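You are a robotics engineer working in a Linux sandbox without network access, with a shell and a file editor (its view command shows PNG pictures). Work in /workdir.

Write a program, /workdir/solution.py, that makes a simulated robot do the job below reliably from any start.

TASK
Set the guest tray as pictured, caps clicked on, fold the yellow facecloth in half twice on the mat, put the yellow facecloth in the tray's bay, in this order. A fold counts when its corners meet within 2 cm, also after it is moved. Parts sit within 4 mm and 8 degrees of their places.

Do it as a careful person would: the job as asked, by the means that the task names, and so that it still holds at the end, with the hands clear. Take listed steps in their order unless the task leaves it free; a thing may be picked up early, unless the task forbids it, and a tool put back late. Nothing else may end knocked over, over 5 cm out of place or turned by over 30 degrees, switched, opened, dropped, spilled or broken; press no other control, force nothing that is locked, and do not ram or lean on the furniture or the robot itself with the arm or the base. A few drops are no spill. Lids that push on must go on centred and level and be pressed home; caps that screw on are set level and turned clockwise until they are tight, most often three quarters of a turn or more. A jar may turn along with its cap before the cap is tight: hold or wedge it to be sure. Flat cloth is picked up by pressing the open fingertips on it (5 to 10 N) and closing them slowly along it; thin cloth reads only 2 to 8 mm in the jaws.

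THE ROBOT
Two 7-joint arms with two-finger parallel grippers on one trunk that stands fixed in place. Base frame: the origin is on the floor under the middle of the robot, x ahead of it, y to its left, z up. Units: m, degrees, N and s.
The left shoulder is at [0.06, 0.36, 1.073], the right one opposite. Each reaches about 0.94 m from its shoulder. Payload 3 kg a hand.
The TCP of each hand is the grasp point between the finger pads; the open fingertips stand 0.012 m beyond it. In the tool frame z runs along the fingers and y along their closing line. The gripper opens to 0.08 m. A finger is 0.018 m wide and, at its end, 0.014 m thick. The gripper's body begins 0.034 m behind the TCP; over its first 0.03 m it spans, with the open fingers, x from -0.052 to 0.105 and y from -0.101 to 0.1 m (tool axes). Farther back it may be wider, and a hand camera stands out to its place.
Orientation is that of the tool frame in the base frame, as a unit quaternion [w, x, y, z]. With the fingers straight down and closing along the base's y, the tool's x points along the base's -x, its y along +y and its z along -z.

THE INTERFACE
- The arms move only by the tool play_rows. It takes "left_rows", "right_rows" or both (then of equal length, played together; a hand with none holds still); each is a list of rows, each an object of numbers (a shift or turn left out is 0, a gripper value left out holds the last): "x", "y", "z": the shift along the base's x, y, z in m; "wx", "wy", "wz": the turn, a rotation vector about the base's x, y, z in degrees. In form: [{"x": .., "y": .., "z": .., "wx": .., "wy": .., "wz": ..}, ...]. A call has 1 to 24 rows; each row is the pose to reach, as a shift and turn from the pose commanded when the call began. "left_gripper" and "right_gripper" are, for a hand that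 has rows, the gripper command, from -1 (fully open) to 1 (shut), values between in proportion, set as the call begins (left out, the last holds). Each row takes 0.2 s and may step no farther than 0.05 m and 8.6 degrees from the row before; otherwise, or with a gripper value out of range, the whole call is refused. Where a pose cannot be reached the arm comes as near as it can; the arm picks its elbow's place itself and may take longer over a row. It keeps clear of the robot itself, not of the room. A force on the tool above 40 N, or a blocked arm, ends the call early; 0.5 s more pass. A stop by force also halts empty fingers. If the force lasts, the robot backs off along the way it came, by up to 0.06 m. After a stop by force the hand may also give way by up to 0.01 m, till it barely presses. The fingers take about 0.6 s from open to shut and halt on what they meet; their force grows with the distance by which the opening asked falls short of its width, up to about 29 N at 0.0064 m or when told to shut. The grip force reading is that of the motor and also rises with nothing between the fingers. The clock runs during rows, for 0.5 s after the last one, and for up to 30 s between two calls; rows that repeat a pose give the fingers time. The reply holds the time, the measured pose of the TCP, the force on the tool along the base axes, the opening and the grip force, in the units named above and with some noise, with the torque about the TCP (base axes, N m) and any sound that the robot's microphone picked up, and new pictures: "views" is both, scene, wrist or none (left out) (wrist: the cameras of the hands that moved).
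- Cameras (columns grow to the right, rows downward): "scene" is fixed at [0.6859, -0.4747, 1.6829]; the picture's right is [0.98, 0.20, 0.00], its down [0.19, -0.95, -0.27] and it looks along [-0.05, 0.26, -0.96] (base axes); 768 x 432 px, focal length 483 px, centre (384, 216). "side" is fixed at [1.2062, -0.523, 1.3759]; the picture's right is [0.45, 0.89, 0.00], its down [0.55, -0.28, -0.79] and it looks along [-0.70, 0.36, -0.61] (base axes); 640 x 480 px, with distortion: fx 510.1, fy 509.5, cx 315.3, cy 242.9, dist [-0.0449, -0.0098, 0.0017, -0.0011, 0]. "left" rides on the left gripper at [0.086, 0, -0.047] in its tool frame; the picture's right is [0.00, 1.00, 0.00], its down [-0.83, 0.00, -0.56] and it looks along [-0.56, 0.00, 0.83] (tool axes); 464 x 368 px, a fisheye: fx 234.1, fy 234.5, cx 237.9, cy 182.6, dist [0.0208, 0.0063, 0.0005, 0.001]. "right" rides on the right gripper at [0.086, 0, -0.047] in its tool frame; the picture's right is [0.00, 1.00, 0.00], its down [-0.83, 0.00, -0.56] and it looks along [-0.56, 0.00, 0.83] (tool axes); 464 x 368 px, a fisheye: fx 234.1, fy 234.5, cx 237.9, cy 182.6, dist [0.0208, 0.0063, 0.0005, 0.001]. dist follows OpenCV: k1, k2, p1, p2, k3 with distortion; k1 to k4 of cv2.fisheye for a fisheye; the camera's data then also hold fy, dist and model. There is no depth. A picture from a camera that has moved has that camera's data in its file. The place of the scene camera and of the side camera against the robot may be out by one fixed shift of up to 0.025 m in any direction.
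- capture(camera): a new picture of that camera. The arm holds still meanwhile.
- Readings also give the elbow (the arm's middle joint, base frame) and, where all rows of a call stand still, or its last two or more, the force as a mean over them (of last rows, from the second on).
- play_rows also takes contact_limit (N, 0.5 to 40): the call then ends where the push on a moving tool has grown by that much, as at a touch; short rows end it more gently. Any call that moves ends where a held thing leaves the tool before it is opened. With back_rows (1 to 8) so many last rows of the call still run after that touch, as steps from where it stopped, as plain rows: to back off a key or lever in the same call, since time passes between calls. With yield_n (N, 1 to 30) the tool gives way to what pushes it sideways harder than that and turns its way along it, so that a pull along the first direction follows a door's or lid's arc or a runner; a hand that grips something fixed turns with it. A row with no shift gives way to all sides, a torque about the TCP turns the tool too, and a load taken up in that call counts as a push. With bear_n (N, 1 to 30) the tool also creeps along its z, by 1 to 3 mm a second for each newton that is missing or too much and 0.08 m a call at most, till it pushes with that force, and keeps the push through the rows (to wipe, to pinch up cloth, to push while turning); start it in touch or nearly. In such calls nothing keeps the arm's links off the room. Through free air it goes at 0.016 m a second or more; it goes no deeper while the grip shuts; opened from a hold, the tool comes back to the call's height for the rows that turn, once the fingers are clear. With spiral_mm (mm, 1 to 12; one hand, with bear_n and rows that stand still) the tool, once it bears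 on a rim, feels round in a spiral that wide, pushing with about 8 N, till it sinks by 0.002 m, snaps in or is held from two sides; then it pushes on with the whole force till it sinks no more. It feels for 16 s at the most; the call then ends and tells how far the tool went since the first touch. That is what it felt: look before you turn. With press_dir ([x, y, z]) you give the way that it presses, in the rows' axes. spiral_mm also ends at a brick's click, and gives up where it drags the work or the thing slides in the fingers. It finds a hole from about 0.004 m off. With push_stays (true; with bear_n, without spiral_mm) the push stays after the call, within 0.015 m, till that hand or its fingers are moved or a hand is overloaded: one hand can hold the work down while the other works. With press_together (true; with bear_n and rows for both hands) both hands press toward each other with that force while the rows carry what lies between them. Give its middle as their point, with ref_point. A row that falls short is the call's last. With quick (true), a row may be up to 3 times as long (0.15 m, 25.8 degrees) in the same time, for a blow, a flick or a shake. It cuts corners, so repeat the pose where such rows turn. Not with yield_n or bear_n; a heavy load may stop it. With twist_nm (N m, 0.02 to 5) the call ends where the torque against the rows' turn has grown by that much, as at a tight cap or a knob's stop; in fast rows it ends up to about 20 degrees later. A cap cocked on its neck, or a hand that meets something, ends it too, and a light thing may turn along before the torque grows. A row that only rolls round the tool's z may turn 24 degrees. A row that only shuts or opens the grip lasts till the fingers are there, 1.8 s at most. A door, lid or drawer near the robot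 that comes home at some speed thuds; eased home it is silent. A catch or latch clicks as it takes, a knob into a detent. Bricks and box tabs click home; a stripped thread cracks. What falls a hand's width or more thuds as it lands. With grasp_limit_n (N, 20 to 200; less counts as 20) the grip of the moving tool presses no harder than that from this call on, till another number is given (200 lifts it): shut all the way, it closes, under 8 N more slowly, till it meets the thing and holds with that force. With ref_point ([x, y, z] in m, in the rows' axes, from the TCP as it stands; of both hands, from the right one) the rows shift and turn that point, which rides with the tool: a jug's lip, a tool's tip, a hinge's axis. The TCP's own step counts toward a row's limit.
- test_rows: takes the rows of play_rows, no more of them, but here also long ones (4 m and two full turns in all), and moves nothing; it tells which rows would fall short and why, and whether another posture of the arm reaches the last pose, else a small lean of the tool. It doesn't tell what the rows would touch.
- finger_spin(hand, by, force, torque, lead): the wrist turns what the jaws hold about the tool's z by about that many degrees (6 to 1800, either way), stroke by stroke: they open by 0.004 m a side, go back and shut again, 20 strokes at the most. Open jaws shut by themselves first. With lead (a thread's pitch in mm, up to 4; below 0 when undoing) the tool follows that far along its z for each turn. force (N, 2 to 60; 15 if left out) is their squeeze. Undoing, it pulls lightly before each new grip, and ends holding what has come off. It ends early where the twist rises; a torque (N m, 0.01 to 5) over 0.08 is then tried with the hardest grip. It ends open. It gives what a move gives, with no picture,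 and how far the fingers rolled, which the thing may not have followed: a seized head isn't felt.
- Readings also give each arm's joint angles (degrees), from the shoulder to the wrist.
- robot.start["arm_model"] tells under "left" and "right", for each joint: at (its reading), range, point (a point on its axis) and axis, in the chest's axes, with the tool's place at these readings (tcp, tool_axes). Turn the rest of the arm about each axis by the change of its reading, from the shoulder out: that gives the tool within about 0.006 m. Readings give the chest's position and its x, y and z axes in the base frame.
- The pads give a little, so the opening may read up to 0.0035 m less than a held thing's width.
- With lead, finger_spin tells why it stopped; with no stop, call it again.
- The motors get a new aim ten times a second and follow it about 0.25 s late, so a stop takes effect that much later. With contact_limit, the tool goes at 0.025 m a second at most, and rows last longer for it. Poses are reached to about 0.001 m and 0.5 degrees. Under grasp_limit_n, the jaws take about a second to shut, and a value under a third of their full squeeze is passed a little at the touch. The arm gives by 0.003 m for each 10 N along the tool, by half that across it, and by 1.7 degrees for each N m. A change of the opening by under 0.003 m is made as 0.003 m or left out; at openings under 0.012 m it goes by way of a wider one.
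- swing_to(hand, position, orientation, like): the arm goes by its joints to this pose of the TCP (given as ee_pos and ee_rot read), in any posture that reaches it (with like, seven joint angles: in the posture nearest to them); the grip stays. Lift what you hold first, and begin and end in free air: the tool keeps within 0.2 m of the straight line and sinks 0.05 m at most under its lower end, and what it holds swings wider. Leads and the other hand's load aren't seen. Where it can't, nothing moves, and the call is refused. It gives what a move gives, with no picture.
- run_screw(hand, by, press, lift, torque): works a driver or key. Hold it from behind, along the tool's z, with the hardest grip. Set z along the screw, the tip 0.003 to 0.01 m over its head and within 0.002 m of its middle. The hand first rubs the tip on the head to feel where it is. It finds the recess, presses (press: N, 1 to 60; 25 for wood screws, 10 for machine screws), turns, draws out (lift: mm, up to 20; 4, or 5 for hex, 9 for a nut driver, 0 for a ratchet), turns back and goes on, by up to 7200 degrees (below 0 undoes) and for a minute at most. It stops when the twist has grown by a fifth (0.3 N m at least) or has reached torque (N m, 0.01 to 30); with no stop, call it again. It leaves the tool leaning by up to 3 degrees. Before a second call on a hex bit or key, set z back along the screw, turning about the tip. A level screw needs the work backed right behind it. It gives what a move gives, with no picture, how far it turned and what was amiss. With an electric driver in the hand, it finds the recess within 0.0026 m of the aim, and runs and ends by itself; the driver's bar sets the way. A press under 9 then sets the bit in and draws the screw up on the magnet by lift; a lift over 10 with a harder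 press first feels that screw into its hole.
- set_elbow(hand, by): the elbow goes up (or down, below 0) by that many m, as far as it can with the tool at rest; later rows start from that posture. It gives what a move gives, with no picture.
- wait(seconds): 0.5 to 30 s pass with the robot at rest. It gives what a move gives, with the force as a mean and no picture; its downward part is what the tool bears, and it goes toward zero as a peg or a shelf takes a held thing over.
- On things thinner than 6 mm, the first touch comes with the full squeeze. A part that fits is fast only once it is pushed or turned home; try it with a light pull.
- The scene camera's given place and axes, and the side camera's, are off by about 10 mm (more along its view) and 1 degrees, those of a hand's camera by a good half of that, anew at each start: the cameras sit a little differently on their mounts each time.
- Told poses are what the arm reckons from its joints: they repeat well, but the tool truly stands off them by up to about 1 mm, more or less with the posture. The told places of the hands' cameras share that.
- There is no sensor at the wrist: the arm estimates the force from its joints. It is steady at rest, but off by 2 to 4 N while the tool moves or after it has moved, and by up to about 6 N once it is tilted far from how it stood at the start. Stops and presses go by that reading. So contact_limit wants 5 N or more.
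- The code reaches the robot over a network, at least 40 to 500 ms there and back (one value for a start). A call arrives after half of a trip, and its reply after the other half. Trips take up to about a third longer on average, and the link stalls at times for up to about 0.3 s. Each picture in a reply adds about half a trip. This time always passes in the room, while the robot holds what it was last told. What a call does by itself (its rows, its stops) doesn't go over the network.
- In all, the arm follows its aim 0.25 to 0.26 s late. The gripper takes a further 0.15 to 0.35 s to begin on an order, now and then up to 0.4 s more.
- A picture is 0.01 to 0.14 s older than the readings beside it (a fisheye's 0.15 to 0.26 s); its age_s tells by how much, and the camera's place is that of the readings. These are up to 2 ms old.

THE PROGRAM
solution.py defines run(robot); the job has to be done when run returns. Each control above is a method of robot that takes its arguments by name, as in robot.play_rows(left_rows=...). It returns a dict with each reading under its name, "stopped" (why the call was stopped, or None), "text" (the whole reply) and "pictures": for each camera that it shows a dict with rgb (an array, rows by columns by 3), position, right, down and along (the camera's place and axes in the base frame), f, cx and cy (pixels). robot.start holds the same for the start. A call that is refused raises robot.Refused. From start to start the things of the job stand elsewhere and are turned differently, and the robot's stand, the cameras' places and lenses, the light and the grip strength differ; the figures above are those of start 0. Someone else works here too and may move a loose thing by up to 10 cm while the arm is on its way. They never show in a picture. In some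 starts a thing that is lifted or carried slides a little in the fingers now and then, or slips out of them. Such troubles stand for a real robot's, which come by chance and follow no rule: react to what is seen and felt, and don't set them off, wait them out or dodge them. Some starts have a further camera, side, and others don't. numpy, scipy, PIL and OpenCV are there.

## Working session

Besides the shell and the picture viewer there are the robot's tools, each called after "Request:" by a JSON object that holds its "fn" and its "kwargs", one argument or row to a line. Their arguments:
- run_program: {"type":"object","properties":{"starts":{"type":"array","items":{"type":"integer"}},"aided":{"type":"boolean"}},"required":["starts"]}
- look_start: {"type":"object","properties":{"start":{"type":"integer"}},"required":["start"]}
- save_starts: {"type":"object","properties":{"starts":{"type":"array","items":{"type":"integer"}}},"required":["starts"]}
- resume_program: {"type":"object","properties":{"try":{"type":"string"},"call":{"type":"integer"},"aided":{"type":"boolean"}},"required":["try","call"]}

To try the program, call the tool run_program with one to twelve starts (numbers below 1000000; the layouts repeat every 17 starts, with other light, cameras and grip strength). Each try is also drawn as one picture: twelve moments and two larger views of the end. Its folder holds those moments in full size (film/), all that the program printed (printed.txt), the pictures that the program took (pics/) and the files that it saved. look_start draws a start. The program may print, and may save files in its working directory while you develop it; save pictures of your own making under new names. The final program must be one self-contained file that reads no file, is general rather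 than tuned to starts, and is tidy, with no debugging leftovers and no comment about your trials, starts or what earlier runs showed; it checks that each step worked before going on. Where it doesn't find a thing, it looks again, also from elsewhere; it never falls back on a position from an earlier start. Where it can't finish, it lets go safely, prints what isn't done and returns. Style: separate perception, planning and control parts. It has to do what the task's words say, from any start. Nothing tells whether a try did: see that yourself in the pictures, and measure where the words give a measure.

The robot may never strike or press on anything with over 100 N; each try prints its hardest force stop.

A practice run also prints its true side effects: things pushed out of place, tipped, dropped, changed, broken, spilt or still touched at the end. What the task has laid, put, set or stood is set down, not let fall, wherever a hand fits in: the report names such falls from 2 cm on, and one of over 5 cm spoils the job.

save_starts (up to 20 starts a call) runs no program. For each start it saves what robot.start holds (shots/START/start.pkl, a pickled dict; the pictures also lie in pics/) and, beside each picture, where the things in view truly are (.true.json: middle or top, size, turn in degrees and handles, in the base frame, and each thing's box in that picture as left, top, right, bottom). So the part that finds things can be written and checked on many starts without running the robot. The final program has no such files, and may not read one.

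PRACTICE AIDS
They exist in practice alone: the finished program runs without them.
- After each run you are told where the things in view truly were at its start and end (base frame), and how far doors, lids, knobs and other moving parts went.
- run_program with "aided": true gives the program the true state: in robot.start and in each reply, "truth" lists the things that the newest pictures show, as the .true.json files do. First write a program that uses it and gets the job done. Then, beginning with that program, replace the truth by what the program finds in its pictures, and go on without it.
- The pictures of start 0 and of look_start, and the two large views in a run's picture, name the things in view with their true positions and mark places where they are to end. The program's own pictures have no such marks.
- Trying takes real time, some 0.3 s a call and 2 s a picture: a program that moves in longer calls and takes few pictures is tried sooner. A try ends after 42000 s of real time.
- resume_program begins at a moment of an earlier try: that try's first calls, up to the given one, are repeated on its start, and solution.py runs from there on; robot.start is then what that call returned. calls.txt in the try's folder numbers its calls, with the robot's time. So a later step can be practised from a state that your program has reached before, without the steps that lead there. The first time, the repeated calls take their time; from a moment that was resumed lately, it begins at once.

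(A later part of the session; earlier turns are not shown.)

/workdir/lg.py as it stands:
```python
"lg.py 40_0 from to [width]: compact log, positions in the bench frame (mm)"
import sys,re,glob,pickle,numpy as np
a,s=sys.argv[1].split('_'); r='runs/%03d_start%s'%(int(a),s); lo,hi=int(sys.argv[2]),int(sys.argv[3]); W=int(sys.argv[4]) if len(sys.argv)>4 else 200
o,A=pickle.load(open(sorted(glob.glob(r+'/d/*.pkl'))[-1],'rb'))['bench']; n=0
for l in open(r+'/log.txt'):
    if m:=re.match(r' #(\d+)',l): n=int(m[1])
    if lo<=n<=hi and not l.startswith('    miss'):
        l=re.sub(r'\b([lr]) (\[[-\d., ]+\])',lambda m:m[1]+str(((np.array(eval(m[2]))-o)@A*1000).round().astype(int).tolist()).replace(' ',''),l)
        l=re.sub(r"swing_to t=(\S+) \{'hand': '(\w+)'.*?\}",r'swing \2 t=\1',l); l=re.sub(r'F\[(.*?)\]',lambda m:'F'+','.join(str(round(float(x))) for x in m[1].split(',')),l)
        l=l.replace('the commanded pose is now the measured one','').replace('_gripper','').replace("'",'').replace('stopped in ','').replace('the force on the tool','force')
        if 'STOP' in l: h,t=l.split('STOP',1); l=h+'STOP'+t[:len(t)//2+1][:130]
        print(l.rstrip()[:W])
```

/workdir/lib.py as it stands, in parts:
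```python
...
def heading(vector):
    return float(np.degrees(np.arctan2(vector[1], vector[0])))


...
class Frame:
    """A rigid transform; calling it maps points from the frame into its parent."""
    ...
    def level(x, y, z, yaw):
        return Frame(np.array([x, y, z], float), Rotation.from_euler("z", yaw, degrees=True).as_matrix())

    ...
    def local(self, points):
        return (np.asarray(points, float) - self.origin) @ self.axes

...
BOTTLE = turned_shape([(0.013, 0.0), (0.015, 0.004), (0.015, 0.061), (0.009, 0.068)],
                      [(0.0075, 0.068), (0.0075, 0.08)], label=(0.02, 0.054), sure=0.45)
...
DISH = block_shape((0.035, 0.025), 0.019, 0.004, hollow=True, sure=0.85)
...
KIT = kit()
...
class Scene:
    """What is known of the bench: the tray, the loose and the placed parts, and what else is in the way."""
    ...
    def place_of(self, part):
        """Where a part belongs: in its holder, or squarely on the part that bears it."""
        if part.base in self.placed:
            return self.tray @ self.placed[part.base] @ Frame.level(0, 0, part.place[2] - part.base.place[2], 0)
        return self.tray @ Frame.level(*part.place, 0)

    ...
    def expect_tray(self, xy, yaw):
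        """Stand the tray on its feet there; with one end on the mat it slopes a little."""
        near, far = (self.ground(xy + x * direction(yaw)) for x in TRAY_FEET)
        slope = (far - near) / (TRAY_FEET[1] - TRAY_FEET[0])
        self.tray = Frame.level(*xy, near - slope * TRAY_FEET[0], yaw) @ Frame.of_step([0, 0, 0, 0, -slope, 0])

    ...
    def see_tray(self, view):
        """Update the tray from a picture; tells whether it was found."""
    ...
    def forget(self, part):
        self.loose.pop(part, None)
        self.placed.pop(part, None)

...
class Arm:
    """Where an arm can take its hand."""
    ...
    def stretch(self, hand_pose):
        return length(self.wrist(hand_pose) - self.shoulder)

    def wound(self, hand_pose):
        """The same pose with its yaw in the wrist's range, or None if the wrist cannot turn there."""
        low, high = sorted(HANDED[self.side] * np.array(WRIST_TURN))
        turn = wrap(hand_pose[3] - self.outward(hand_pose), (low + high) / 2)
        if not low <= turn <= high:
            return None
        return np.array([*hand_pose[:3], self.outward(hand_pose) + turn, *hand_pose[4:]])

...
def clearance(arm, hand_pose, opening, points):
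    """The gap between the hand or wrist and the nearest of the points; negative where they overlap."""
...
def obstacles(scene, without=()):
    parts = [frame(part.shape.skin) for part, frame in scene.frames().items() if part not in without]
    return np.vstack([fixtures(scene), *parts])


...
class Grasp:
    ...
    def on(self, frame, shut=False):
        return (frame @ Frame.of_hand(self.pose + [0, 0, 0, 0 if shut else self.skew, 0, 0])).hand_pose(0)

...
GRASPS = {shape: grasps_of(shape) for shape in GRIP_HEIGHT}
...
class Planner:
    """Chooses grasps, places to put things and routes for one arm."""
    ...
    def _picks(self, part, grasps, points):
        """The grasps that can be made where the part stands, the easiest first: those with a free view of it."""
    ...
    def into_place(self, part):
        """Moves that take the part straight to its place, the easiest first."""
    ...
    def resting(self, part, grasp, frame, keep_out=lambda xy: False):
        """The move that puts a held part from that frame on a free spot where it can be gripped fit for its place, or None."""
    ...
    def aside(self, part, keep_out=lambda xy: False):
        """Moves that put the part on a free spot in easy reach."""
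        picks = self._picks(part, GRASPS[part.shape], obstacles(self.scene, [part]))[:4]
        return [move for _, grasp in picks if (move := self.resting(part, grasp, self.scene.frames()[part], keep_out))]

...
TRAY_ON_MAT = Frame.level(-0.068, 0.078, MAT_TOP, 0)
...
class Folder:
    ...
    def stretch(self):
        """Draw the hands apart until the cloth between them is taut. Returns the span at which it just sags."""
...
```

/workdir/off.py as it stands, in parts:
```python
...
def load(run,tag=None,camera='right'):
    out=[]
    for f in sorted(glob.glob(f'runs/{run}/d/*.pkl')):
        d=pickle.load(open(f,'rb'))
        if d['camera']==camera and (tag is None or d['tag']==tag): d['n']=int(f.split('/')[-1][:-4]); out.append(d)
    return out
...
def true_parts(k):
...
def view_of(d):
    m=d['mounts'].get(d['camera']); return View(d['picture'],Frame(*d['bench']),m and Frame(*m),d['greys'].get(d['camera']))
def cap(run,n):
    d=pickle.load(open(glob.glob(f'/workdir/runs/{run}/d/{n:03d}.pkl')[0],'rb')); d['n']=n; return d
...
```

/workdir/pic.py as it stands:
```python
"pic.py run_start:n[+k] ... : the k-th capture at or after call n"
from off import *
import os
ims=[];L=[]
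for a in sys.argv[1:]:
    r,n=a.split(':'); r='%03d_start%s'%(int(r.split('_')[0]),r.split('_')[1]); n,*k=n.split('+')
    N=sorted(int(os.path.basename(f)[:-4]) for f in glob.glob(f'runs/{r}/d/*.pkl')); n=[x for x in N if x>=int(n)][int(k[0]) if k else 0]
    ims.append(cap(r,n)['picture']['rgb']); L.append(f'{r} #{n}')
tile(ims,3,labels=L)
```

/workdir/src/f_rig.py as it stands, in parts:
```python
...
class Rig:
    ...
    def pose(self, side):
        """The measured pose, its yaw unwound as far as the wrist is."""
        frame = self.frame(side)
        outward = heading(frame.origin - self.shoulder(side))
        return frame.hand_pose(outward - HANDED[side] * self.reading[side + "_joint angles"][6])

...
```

View /workdir/v/a.png

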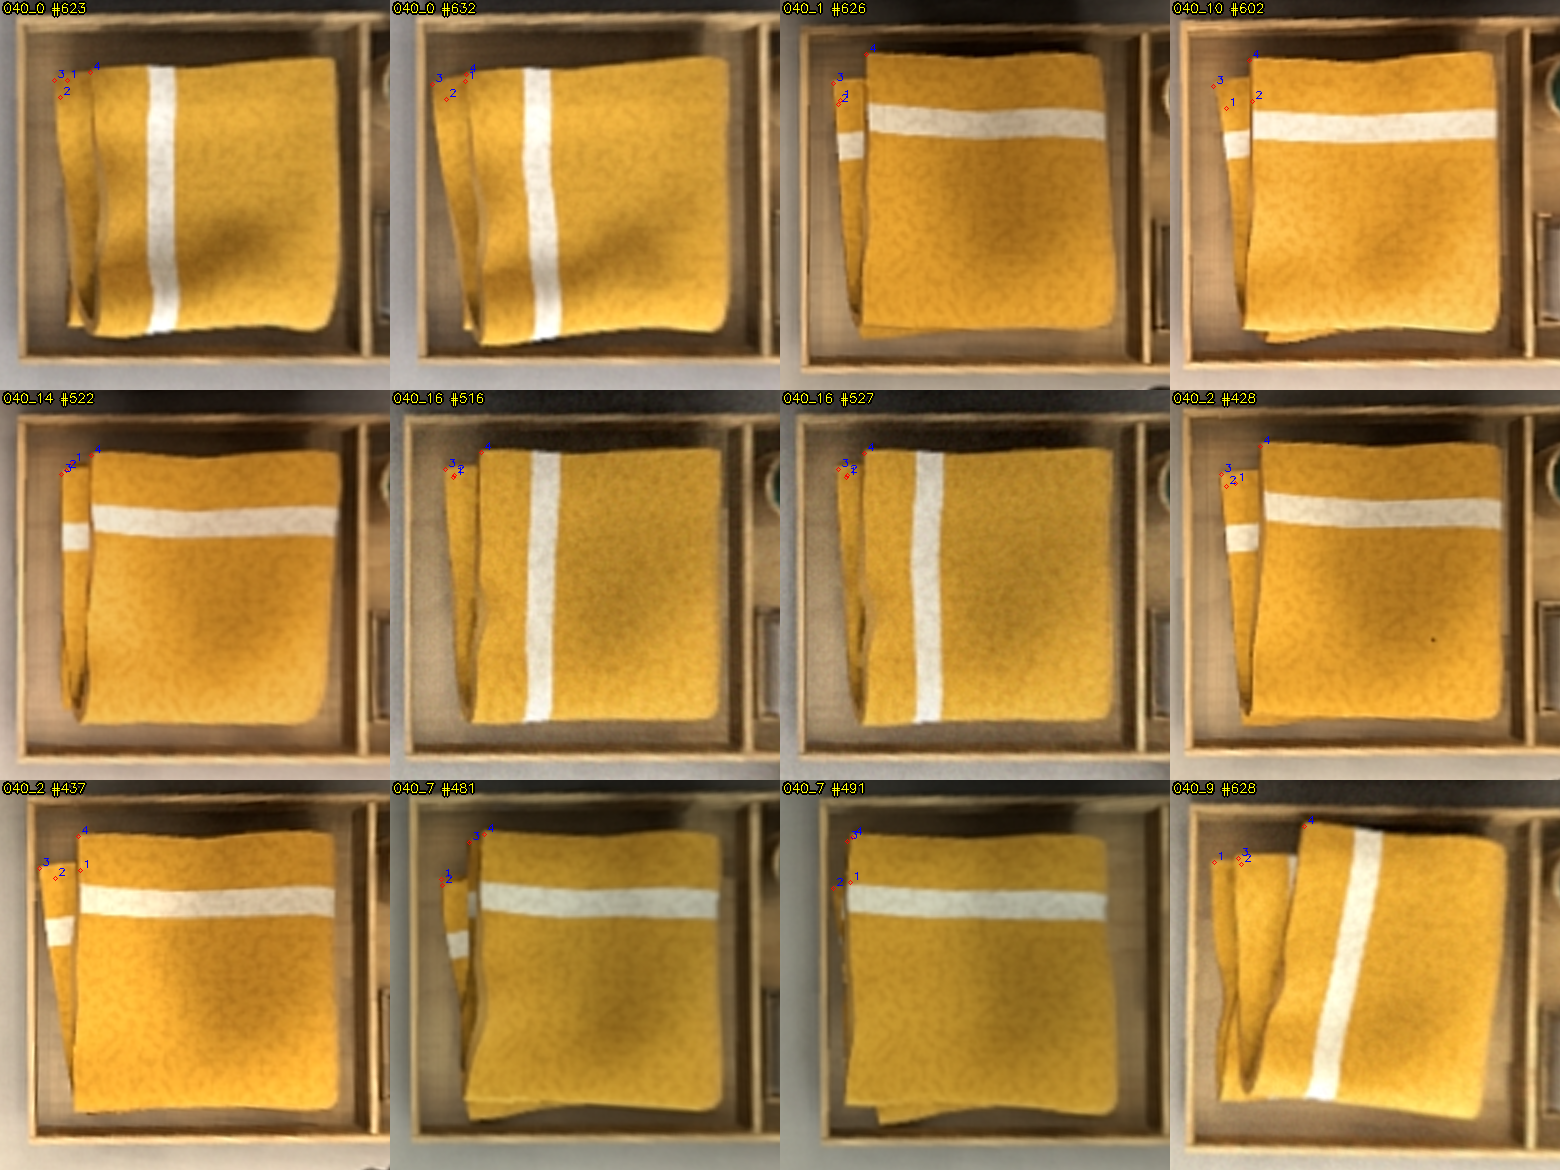

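```bash
cd /workdir && python lg.py 40_8 208 240 170; python lg.py 40_8 355 392 150 | grep -v "n=[0-9]* t=" | head -30; cat smoke2.py
```

```text
 #208 n=15 t=437.0 {right: -0.8} r[-71,77,106] F1,2,1 w72.4 g0
 #209 capture right move soap dish
> moved pot lid 0.9655 [ 0.3167 -0.1093] [ 0.3301 -0.1152]
> CHECK seen soap dish err mm [ 1.3 -0.4 -0.1] yaw -0.6 tilt est 0.0 true 0
 #210 n=4 t=441.2 {contact_limit: 10} r[-71,77,25] F1,0,0 w72.4 g0
 #211 n=5 t=443.2 {right: 1.0} r[-72,76,26] F1,1,1 w49.7 g25
 #212 n=1 t=444.0  r[-72,76,26] F1,1,1 w49.7 g25
 #213 n=4 t=445.4  r[-71,78,47] F1,1,0 w49.7 g25
 #214 n=2 t=447.2 {contact_limit: 7} r[-71,78,25] F1,2,0 w49.7 g25 STOP row 2 (right hand): force changed by as much as was asked; the commanded pose now lies on the rows
 #215 n=5 t=449.0 {right: -0.425} r[-71,78,25] F1,2,1 w56.7 g0
 #216 n=3 t=450.1  r[-71,78,70] F0,2,-1 w56.7 g0
> move soap dish False [0.     0.     0.0155 0.     0.     0.    ] 0.0720 [-0.0714  0.0774]
 #217 n=4 t=451.9 {right: -0.8} r[-71,77,106] F2,1,-1 w71.6 g0
 #218 capture right move soap dish
> moved soap 0.8571 [ 0.4161 -0.1604] [ 0.4373 -0.1718]
> CHECK seen soap dish err mm [ 1.2 -0.2 -0.1] yaw -0.1 tilt est 0.0 true 0
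 #219 n=5 t=456.1 {contact_limit: 10} r[-71,77,26] F2,2,1 w71.6 g0
 #220 n=5 t=458.1 {right: 1.0} r[-71,77,26] F1,2,1 w49.7 g25
 #221 n=1 t=458.9  r[-71,77,26] F2,2,1 w49.7 g25
 #222 n=4 t=460.0  r[-71,77,47] F2,1,0 w39.8 g0 STOP row 4 (right hand): the held thing left the tool;
> dropped soap dish
 #223 n=5 t=462.0 {right: -0.425} r[-71,77,47] F1,1,0 w56.7 g0
 #224 n=3 t=463.2  r[-71,77,92] F1,1,0 w56.7 g0
 #225 n=16 t=467.0 {right: -1.0} r[-86,86,213] F2,-1,2 w79.7 g0
 #226 n=16 t=470.8 {right: -1.0} r[-108,100,213] F2,0,0 w79.7 g0
 #227 capture right dropped soap dish
> seek soap dish
 #228 n=7 t=473.4 {right: -1.0} r[-53,68,141] F2,0,1 w79.7 g0
 #229 capture right seek soap dish
 #230 n=16 t=477.3 {right: -1.0} r[-91,51,147] F2,1,0 w79.7 g0
 #231 capture right seek soap dish
 #232 n=3 t=478.6 {right: -1.0} r[-91,51,147] F2,0,0 w79.7 g0
 #233 capture right seek soap dish
> M tumbled soap dish 1.0000 [-0.071  0.077  0.011] 0
> CHECK tumbled soap dish err mm [ 1.1 -0.9 -0.1] yaw 0.1 tilt est 0.0 true 0
> M find ([-71, 77, 20], 0) true [-72, 78, 20] 0 #233
> move soap dish False [0.     0.     0.0155 0.     0.     0.    ] 0.0720 [-0.0714  0.0774]
 #234 n=11 t=482.4 {right: -0.8} r[-71,77,106] F3,1,1 w71.6 g0
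 #235 capture right move soap dish
> CHECK seen soap dish err mm [ 0.9 -0.6 -0.1] yaw -0.4 tilt est 0.0 true 0
 #236 n=4 t=486.5 {contact_limit: 10} r[-71,77,25] F3,-1,0 w71.6 g0
 #237 n=5 t=488.5 {right: 1.0} r[-71,77,25] F3,0,0 w49.7 g25
 #238 n=1 t=489.3  r[-71,77,25] F2,0,1 w49.7 g25
 #239 n=4 t=490.7  r[-71,77,47] F2,0,0 w49.7 g25
 #240 n=2 t=492.5 {contact_limit: 7} r[-71,78,25] F0,1,2 w49.7 g24 STOP row 2 (right hand): force changed by as much as was asked; the commanded pose now lies on the rows
 #356 capture right tray share 0.6791
> tray share 0.7579
> CHECK tray  err mm [ 0.  -0.9 -0.6] yaw -0.8 tilt est 0.6 true None
> seek soap dish
 #358 capture right seek soap dish
 #360 capture right seek soap dish
 #362 capture right seek soap dish
> M tumbled soap dish 0.9900 [-0.072  0.076  0.011] 0
> CHECK tumbled soap dish err mm [ 1.2 -1.  -0.1] yaw -0.4 tilt est 0.0 true 0
> M find ([-72, 77, 20], 0) true [-73, 78, 20] 0 #362
> move soap dish False [0.     0.     0.0155 0.     0.     0.    ] 0.0720 [-0.0712  0.0768]
 #364 capture right move soap dish
> moved soap 1.0000 [ 0.4152 -0.1592] [ 0.4357 -0.1707]
> CHECK seen soap dish err mm [ 0.8 -0.9 -0.1] yaw -0.7 tilt est 0.0 true 0
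> move soap dish False [0.     0.     0.0155 0.     0.     0.    ] 0.0720 [-0.0712  0.0768]
 #373 capture right move soap dish
> CHECK seen soap dish err mm [ 1.2 -0.6 -0.1] yaw -0.4 tilt est 0.0 true 0
> move soap dish False [0.     0.     0.0155 0.     0.     0.    ] 0.0720 [-0.0712  0.0768]
 #382 capture right move soap dish
> CHECK seen soap dish err mm [ 0.8  0.3 -0.1] yaw -0.0 tilt est 0.0 true 0
> move soap dish False [0.     0.     0.0155 0.     0.     0.    ] 0.0720 [-0.0712  0.0768]
 #391 capture right move soap dish
> CHECK seen soap dish err mm [ 1.2  0.  -0.1] yaw -0.3 tilt est 0.0 true 0
from off import *
import time,pickle
P_={p.name:p for p in KIT}
rng=np.random.default_rng(0)
for k in (0,8,3,9):
    st=pickle.load(open(f'shots/{k}/start.pkl','rb')); b=true_bench(k)
    chest=Frame(np.array(st['chest position']),np.array(st['chest axes']).T); arm=Arm(b.local(chest(st['arm_model']['right']['point'][0])))
    for name,tilt in (('teal bottle',90),('cream bottle',90),('teal cap',180)):
        out=[];t0=time.time()
        for trial in range(8):
            s=Scene(); s.expect_tray(TRAY_ON_MAT.xy,0); s.loose=true_parts(k); P=Planner(s,arm); part=P_[name]
            for p in KIT[:KIT.index(part)]: s.forget(p); s.placed[p]=Frame.level(*p.place,0)
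            xy=np.array([(.26,.06),(.1,.06) if part.shape is BOTTLE else (.1,-.05),(-.06,.08),(.42,.08)][trial%4]); way=rng.uniform(0,360)
            A=Rotation.from_euler('ZY',[way,tilt],degrees=True).as_matrix(); f=Frame(np.zeros(3),A); sk=f(part.shape.skin)
            f.origin=np.array([*xy-sk.mean(0)[:2],s.support(xy)+.008*(trial%4==1 and part.shape is BOTTLE)-sk[:,2].min()]); s.loose[part]=f
            mv=P.into_place(part) or P.aside(part) or P.unblock(part)
            w=wrap(way-arm.outward(xy))
            out.append('%d:'%w+('NONE(%d)'%len(P._picks(part,GRASPS[part.shape],obstacles(s,[part]))) if not mv else '%s%d>%d'%('' if mv[0].part is part else 'o',mv[0].grasp.pose[4],mv[0].goal.tilt)))
        print(k,name,tilt,'%.0fs'%(time.time()-t0),' '.join(out),flush=True)
```

```bash
cd /workdir && sed -n 150,433p src/c_find.py
```

```text
        band = (distance > 0.002) & (distance < 0.008)
        if shape.hollow:
            return contrast((distance < 0) & (distance > -0.004), band | (np.abs(distance + 0.009) < 0.003))
        return contrast(distance < 0, band)

    images = [view.likeness(part.colour) if part.colour else np.clip(view.white_ridges, 0, 1) for view in views]
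    seen = np.mean([chart.of(view, image * (1 - mask), z) for view, image, mask in zip(views, images, masks)], axis=0)
    return chart.matches([(seen, weights)], shape.radius + 0.012, [0] if shape.is_round else np.arange(0, 180, 10), count, shape.half[1])


def search_part(view, part, support):
    """Places in a picture where the part may stand, as (share that fits, frame), the best first.

    support(xy) is the height of what it would stand on.
    """
    fits = [fit_part([view], part, Frame.level(*xy, support(xy), yaw))
            for score, xy, yaw in patches([view], part, BENCH_CHART, min(part.shape.height, 0.062), 3) if score > 0.15]
    return sorted(((share, frame) for frame, share in fits), key=lambda entry: -entry[0])


def postures(shape, point, yaw):
    """Frames in which a shape may have come to rest with a patch of its colour at that point."""
    turns = [(yaw, 0, 0)] + [turn for tilt in (-55, -22, 22, 55) for turn in ((yaw, tilt, 0), (yaw, 0, tilt))]
    if shape.is_round:
        turns += [(0, 180, 0)] + [(way, 90, 0) for way in range(0, 360, 20)]
    heights = (0.01, 0.064) if shape.label else (shape.height * (1 if shape is DISH else 0.5),)
    return [Frame(point - height * axes[:, 2], axes) for axes in Rotation.from_euler("ZYX", turns, degrees=True).as_matrix()
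            for height in heights]


def hollowness(views, part, frame, z):
    """How uneven a round part's end face at that height looks; undecided if it faces no camera."""
    outward = frame.axes[:, 2] * (1 if z else -1)
    sights = [view.frame.origin - frame([0, 0, z]) for view in views]
    facing = [sight @ outward / length(sight) for sight in sights]
    if max(facing) < 0.25:
        return HOLLOW
    view = views[int(np.argmax(facing))]
    pixels = view.project(frame(np.vstack([circle(share * part.shape.radius, z) for share in (0.25, 0.5, 0.7, 0.85)])))
    return sum(np.ptp(np.percentile(view.sample(image, pixels, 0), [12, 88])) for image in (view.light, view.likeness(part.colour)))


def mouth_put_right(views, part, frame):
    """A cap or a pot has the same outline either way round: tell its open end by the hollow."""
    mouth, other = (hollowness(views, part, frame, z) for z in (MOUTH[part.shape], part.shape.height - MOUTH[part.shape]))
    NOTE("mouth", part.name, mouth, other)
    return frame if mouth >= other else frame @ Frame.of_step([0, 0, part.shape.height, 0, np.pi, 0])


def search_tumbled(views, part, near, masks):
    """The frame of a part that lies anyhow near a spot, from pictures of several sides, and the share that fits."""
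    chart = Chart(near - 0.08, near + 0.08, 0.002)
    _, xy, yaw, z = max(((*patches(views, part, chart, z, 1, masks)[0], z) for z in np.arange(0.01, 0.09, 0.005)),
                        key=lambda patch: patch[0])
    fits = [fit_part(views, part, frame, ANYHOW, (10, 6, 4)) for frame in postures(part.shape, np.array([*xy, z]), yaw)]
    fits = [fit_part(views, part, frame, ANYHOW, (4, 3, 2, 2)) for frame, _ in sorted(fits, key=lambda fit: -fit[1])[:5]]
    frame, share = max(fits, key=lambda fit: fit[1])
    if part.shape in MOUTH:
        frame = mouth_put_right(views, part, frame)
    if part.shape.is_round:
        frame = Frame(frame.origin, Rotation.from_euler("ZY", [heading(frame.axes[:, 2]), frame.tilt], degrees=True).as_matrix())
    return frame, share


def fit_tray(view, frame, hidden=None):
    """Refine where the tray is. Returns its frame and the share of its rims in sight that fits."""
    def rims(_, placed):
        return [(rim, view.shows(placed(rim)) & (hidden is None or view.sample(hidden, view.project(placed(rim)), 1) == 0))
                for rim in TRAY_RIMS]

    return fit_lines([view], lambda _: view.ridges, rims, frame, (0.01, 0.01, 0, 0, 0, 0.05), (5, 3, 2), ridge=True)


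def search_tray(view, support):
    """The tray's likeliest frame in a picture that shows most of it, and the share that fits."""
    chart = Chart((-0.35, -0.25), (0.75, 0.3), 0.003)

    def rims(x, y):
        walls = np.abs(box_distance(np.abs(x) - 0.085, y, (0.085, TRAY_HALF_WIDTH))) < 0.003
        return contrast(walls, np.zeros_like(walls))

    def body(x, y):
        distance = box_distance(x, y, (0.172, TRAY_HALF_WIDTH))
        return contrast(distance < 0, (distance > 0.004) & (distance < 0.02))

    wood = view.likeness("wood")
    layers = [(chart.of(view, wood, TRAY_WALL), body), (chart.of(view, np.clip(view.ridges, 0, 1) * wood, TRAY_WALL), rims)]
    fits = []
    for _, middle, yaw in chart.matches(layers, 0.22, np.arange(-40, 41, 2), 2, 0.02):
        xy = middle - 0.085 * direction(yaw)
        fits.append(fit_tray(view, Frame.level(*xy, support(middle), yaw)))
    return max(fits, key=lambda fit: fit[1])


def silhouette(view, points):
    """The pixels that the hull of these points covers."""
    mask = np.zeros(view.light.shape, np.uint8)
    cv2.fillConvexPoly(mask, cv2.convexHull(np.round(view.project(points)).astype(np.int32)), 1)
    return mask


def cloth_mask(view):
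    """The pixels of the cloth, with its white stripes."""
    yellow = view.likeness("yellow") > 0.78
    if yellow.any():
        yellow &= view.light > np.percentile(view.light[yellow], 70) - 0.8
    yellow = cv2.morphologyEx(yellow.astype(np.uint8), cv2.MORPH_OPEN, disc(2))
    count, labels, stats, _ = cv2.connectedComponentsWithStats(cv2.morphologyEx(yellow, cv2.MORPH_CLOSE, disc(9)))
    return labels == 1 + np.argmax(stats[1:, cv2.CC_STAT_AREA]) if count > 1 else labels > 0


def disc(radius):
    return cv2.getStructuringElement(cv2.MORPH_ELLIPSE, (2 * radius + 1,) * 2)


class Scene:
    """What is known of the bench: the tray, the loose and the placed parts, and what else is in the way."""

    def __init__(self):
        self.tray = None
        self.loose = {}
        self.placed = {}
        self.cloth = np.zeros((0, 3))
        self.clutter = np.zeros((0, 3))

    @staticmethod
    def ground(xy):
        return MAT_TOP * (box_distance(*np.transpose(xy), MAT_HALF) < 0)

    def over_tray(self, xy, margin=0.0):
        x, y, _ = self.tray.local(with_height(xy, 0)).T
        return box_distance(x - np.mean(TRAY_ENDS), y, (0.17, TRAY_HALF_WIDTH)) < margin

    def support(self, xy):
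        """The height of the table, the mat or the tray's floor there."""
        return np.where(self.over_tray(xy), TRAY_FLOOR - self.tray.local(with_height(xy, 0)).T[2], self.ground(xy))

    def place_of(self, part):
        """Where a part belongs: in its holder, or squarely on the part that bears it."""
        if part.base in self.placed:
            return self.tray @ self.placed[part.base] @ Frame.level(0, 0, part.place[2] - part.base.place[2], 0)
        return self.tray @ Frame.level(*part.place, 0)

    def frames(self):
        return {**self.loose, **{part: self.tray @ frame for part, frame in self.placed.items()}}

    def expect_tray(self, xy, yaw):
        """Stand the tray on its feet there; with one end on the mat it slopes a little."""
        near, far = (self.ground(xy + x * direction(yaw)) for x in TRAY_FEET)
        slope = (far - near) / (TRAY_FEET[1] - TRAY_FEET[0])
        self.tray = Frame.level(*xy, near - slope * TRAY_FEET[0], yaw) @ Frame.of_step([0, 0, 0, 0, -slope, 0])

    def covered(self, view, colour=None):
        """The pixels that show the known parts, or those of one colour."""
        mask = np.zeros(view.light.shape, np.uint8)
        for part, frame in self.frames().items():
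            if colour in (None, part.colour):
                mask |= silhouette(view, frame(part.shape.skin))
        return mask

    def misleading(self, view, part):
        """The pixels in which something else may be taken for the part."""
        mask = 1 - silhouette(view, WORK_AREA)
        if part.colour in (None, "cream"):
            return mask | self.covered(view) | cloth_mask(view)
        return mask | self.covered(view, part.colour)

    def see_tray(self, view):
        """Update the tray from a picture; tells whether it was found."""
        frame, share = fit_tray(view, self.tray, self.covered(view)) if self.tray else (None, 0.0)
        if share < 0.6:
            frame, share = max((frame, share), search_tray(view, self.ground), key=lambda fit: fit[1])
        NOTE("tray share", share)
        if share >= 0.45:
            self.expect_tray(frame.xy, frame.yaw)
        return share >= 0.45

    def tray_stays(self, view):
        """Whether a close picture shows the tray where it is thought to be."""
        frame, share = fit_tray(view, self.tray, self.covered(view))
        NOTE("tray stays", share, frame(TRAY_HOLDERS) - self.tray(TRAY_HOLDERS))
        return share > 0.25 and length(frame(TRAY_HOLDERS) - self.tray(TRAY_HOLDERS)) < 0.004

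    def see_placed(self, view, part, lenience=0.0):
        """Update a part that should be in its place; tells whether it is. If it is seen beside that, it is loose again."""
        place = self.place_of(part)
        frame, share = fit_part([view], part, place, above=SHOWS_ABOVE[part.shape])
        error = place.inverse() @ frame
        NOTE("see_placed", part.name, share, error.xy, error.yaw)
        if share < SHARE_IN_PLACE[part.shape]:
            return False
        self.forget(part)
        if length(error.xy) < LEEWAY[part.shape] + lenience and abs(error.yaw) < 5:
            self.placed[part] = self.tray.inverse() @ frame
        else:
            self.loose[part] = frame
        return part in self.placed

    def forget(self, part):
        self.loose.pop(part, None)
        self.placed.pop(part, None)

    def see_cloth(self, view):
        """Update the area that the cloth covers; tells whether it was found."""
        xy = MAT_CHART.xy[MAT_CHART.of(view, cloth_mask(view), 0.015) > 0.5]
        self.cloth = np.column_stack([xy, np.full(len(xy), 0.05)])
        return len(xy) * MAT_CHART.cell ** 2 > 0.008

    def _is_other_part(self, view, part, frame):
        """Whether a match lies on a taller part that is known to be there."""
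        middle = tuple(view.project(frame([0, 0, part.shape.height])))
        return any(cv2.pointPolygonTest(cv2.convexHull(view.project(place(other.shape.skin)).astype(np.float32)),
                                        middle, False) > 0
                   for other, place in self.frames().items()
                   if other is not part and other.shape.height > 1.5 * part.shape.height and other.colour == part.colour)

    def _find(self, view, part):
        """The part's best match in a picture, as (share that fits, frame), or None."""
        if part in self.loose and view.shows(self.loose[part].origin):
            frame, share = fit_part([view], part, self.loose[part])
            if share >= 0.75 * part.shape.sure and length(frame.xy - self.loose[part].xy) < (0.008 if share >= part.shape.sure else 0.004):
                return share, frame
        matches = [(share, frame) for share, frame in search_part(view, part, self.support)
                   if share >= part.shape.sure and not self._is_other_part(view, part, frame)]
        return matches[0] if matches else None

    def survey(self, views):
        """Find all parts that are not placed anew, each from the picture that shows it best."""
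        self.loose = {}
        for part in KIT:
            matches = [(share - 0.5 * length(frame.xy - view.frame.xy), frame) for view in views
                       if part not in self.placed and (match := self._find(view, part)) for share, frame in [match]]
            if matches:
                self.loose[part] = max(matches, key=lambda match: match[0])[1]
        self.clutter = np.vstack([self._clutter(view, views) for view in views])

    def see_part(self, view, part):
        """Update a loose part from a picture; tells whether it was found."""
        match = self._find(view, part)
        if match:
            self.loose[part] = match[1]
        return match is not None

    def suspects(self, views, part):
        """Spots where something like the part shows, the likeliest first."""
        spots = [self.loose.pop(part).xy] if part in self.loose else []
        found = [patch for view in views for z in (0.02, 0.045)
                 for patch in patches([view], part, BENCH_CHART, z, 3, [self.misleading(view, part)])]
        for score, xy, _ in sorted(found, key=lambda patch: -patch[0]):
            if score > 0.15 and all(length(xy - spot) > 0.06 for spot in spots):
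                spots.append(xy)
        return spots

    def see_tumbled(self, views, part, near):
        """Update a part that may lie anyhow near a spot; tells whether it was found."""
        frame, share = search_tumbled(views, part, near, [self.misleading(view, part) for view in views])
        NOTE("M tumbled", part.name, round(share, 2), frame.origin.round(3), round(frame.tilt))
        if frame.tilt < UPRIGHT and abs(frame.origin[2] - self.support(frame.xy)) < 0.003:
            frame, _ = fit_part(views, part, Frame.level(*frame.xy, self.support(frame.xy), frame.yaw))
        if share >= 0.95 * part.shape.sure and -0.004 < frame(part.shape.skin)[:, 2].min() < 0.06:
            self.loose[part] = frame
        return part in self.loose

    def see_changes(self, view):
        """Update the loose parts that have plainly been moved."""
        for part in self.loose:
            match = self._find(view, part)
            if match and match[0] > max(0.85, part.shape.sure) and length(match[1].xy - self.loose[part].xy) > 0.008:
                NOTE("moved", part.name, match[0], self.loose[part].xy, match[1].xy)
                self.loose[part] = match[1]

    def _clutter(self, view, views):
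        """Points on the edges of unknown things, for the cells that this picture sees most steeply."""
        known = silhouette(view, self.tray(np.vstack(TRAY_RIMS + [TRAY_RIMS[k] * [1, 1, 0] for k in (0, 1)])))
        for part, frame in self.loose.items():
            known |= silhouette(view, frame(part.shape.skin))
        smooth = cv2.GaussianBlur(view.light, (0, 0), 0.8)
        edges = np.hypot(cv2.Sobel(smooth, -1, 1, 0), cv2.Sobel(smooth, -1, 0, 1)) > 0.42
        chart = BENCH_CHART.of(view, edges & (cv2.dilate(known, disc(6)) == 0), 0.015) > 0.5
        chart = cv2.morphologyEx(cv2.morphologyEx(chart.astype(np.uint8), cv2.MORPH_CLOSE, disc(6)), cv2.MORPH_OPEN, disc(3))
        xy = BENCH_CHART.xy[chart > 0]
        steepest = np.argmin([np.linalg.norm(xy - other.frame.xy, axis=1) for other in views], axis=0) == views.index(view)
        xy = xy[steepest & (xy[:, 0] > MAT_HALF[0] + 0.03) & (xy[:, 1] > TABLE_FRONT + 0.015) & (xy[:, 1] < 0.16)]
        return np.vstack([np.column_stack([xy[::3], np.full(len(xy[::3]), z)]) for z in (0.008, 0.022)])
```

```bash
cd /workdir && python lg.py 40_8 95 208 170 | grep "^> \(move \|M \|dropped\|gap\|see_placed\|inspect\)\|STOP.*held" | cut -c1-120 | head -50; ./py pic.py 40_8:328 40_16:142 40_12:244
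```

```text
> see_placed teal bottle 1.0000 [-0.0006  0.0007] -0.0000
> move pink bottle True [ 0.     0.     0.055 30.     0.     0.   ] 0.0520 [0.0821 0.1284]
> M INJECT pink bottle 0.08999999999999997
> dropped pink bottle
> M tumbled pink bottle 0.9600 [0.278 0.047 0.016] 90
> M find ([239, 58, 16], 90) true [239, 58, 15] 90 #118
> move orange bottle False [ 0.     0.     0.055 75.     0.     0.   ] 0.0520 [ 0.2   -0.138]
> move cream bottle True [ 0.     0.     0.055 60.     0.     0.   ] 0.0520 [0.1228 0.1286]
> gap 0.0166
> gap after spiral -0.0005
> inspect cream bottle
> see_placed cream bottle 0.9167 [0.0001 0.0023] 0.0000
> move orange bottle True [ 0.     0.     0.055 60.     0.     0.   ] 0.0520 [0.1592 0.1283]
> gap 0.0011
> inspect orange bottle
> see_placed orange bottle 0.9189 [0.     0.0007] 0.0000
> move teal cap True [ 0.      0.      0.0165 60.      0.      0.    ] 0.0460 [0.0381 0.1284]
> gap 0.0022
> gap after press -0.0029
> move cream cap True [ 0.      0.      0.0165 60.      0.      0.    ] 0.0460 [0.1201 0.13  ]
> gap 0.0028
> gap after press -0.0033
> move orange cap True [ 0.      0.      0.0165 60.      0.      0.    ] 0.0460 [0.16   0.1287]
> gap 0.0024
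> gap after press -0.0026
> move soap dish False [ -0.0173  -0.0235   0.018  180.     -25.       0.    ] 0.0130 [ 0.24  -0.038]
> move soap dish False [  0.       0.       0.0245 180.     -35.       0.    ] 0.0720 [-0.0714  0.0774]
> move soap dish False [0.     0.     0.0155 0.     0.     0.    ] 0.0720 [-0.0714  0.0774]
```

View /workdir/v/a.png

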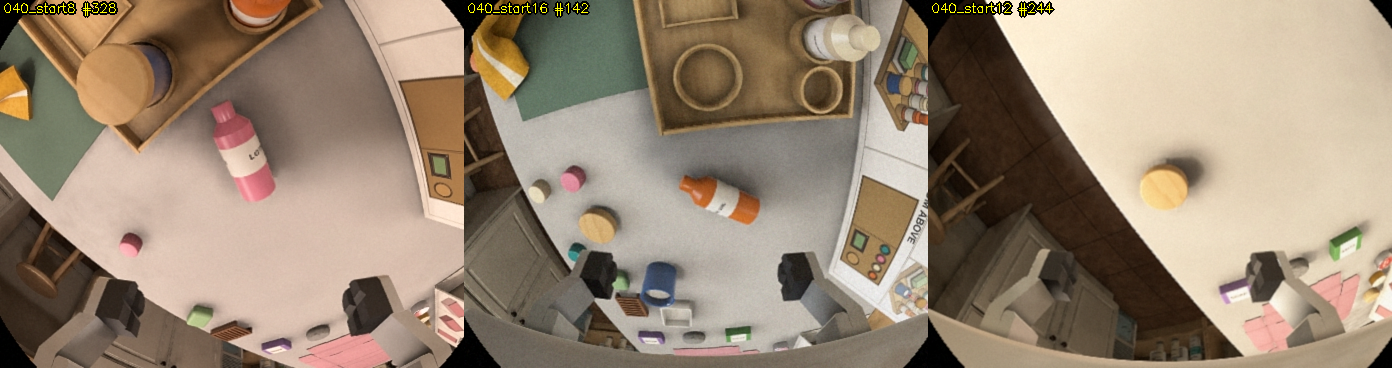

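```bash
cd /workdir && grep -a "see_placed\|tray error" runs/040_start8/log.txt | head -8; cat > /tmp/a.py <<'E'
from off import *
import time,pickle
P_={p.name:p for p in KIT}
def setup(k,run,n,placed):
    st=pickle.load(open(f'shots/{k}/start.pkl','rb')); d=cap(run,n); b=Frame(*d['bench'])
    chest=Frame(np.array(st['chest position']),np.array(st['chest axes']).T); arm=Arm(b.local(chest(st['arm_model']['right']['point'][0])))
    s=Scene(); s.expect_tray(TRAY_ON_MAT.xy,0); s.see_tray(view_of(d)); print(s.tray.origin,s.tray.yaw); s.loose=true_parts(k)
    for p in placed: s.forget(p); s.placed[p]=Frame.level(*p.place,0)
    return s,Planner(s,arm)
def lying(o,c): return Frame(np.array(o),Rotation.from_euler('ZY',[heading(np.subtract(c,o[:2])),90],degrees=True).as_matrix())
s,P=setup(8,'040_start8',356,[p for p in KIT[:8] if p.colour!='pink'])
part=P_['pink bottle']; s.loose[part]=lying([.278,.047,.016],[.239,.058])
pk=P._picks(part,GRASPS[BOTTLE],obstacles(s,[part])); print('8 picks',[(round(c,1),g.pose[4]) for c,g in pk[:8]],len(pk), len(P.aside(part)))
dish=P_['soap dish']; s.loose[dish]=Frame.level(-.071,.077,.011,0)
print('dish picks',len(P._picks(dish,[g for g in GRASPS[DISH] if g.fitting],obstacles(s,[dish]))),len(P.into_place(dish)))
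for g in [g for g in GRASPS[DISH] if g.fitting][::2]:
    hp=P.arm.wound(g.on(s.place_of(dish))); print(g.pose[3],hp is not None and (round(P.arm.stretch(hp),3),round(clearance(P.arm,hp,g.width+.007,obstacles(s,[dish])),4)))
s,P=setup(16,'040_start16',142,[p for p in KIT if p.colour!='orange'])
part=P_['orange bottle']; s.loose[part]=lying([.284,.068,.015],[.261,.035])
pk=P._picks(part,GRASPS[BOTTLE],obstacles(s,[part])); print('16 picks',[(round(c,1),g.pose[4]) for c,g in pk[:8]],len(pk), len(P.aside(part)))
print([ (g.pose[4],P.resting(part,g,s.loose[part]) is not None) for c,g in pk[::6]])
E
./py /tmp/a.py
```

```text
> tray error [0.3363 0.0013] 0.0198
 #51 capture right tray error [0.3363 0.0013]
> tray error [0.2163 0.0005] 0.4156
 #65 capture right tray error [0.2163 0.0005]
> tray error [-0.0007  0.0003] 0.2310
 #68 capture right tray error [-0.0007  0.0003]
 #70 capture right tray error [-0.0007  0.0003]
 #72 capture right tray error [-0.0007  0.0003]
[-0.07  0.08  0.  ] 0.48056919962849265
8 picks [(np.float64(11.3), np.float64(90.0)), (np.float64(11.9), np.float64(90.0)), (np.float64(12.1), np.float64(90.0)), (np.float64(12.7), np.float64(90.0))] 4 4
dish picks 2 0
90.0 (0.459, np.float64(-0.0005))
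0.0 (0.459, np.float64(-0.0232))
270.0 False
180.0 (0.459, np.float64(-0.0232))
[-0.07  0.08  0.  ] -0.05662601261491471
16 picks [] 0 0
[]
```

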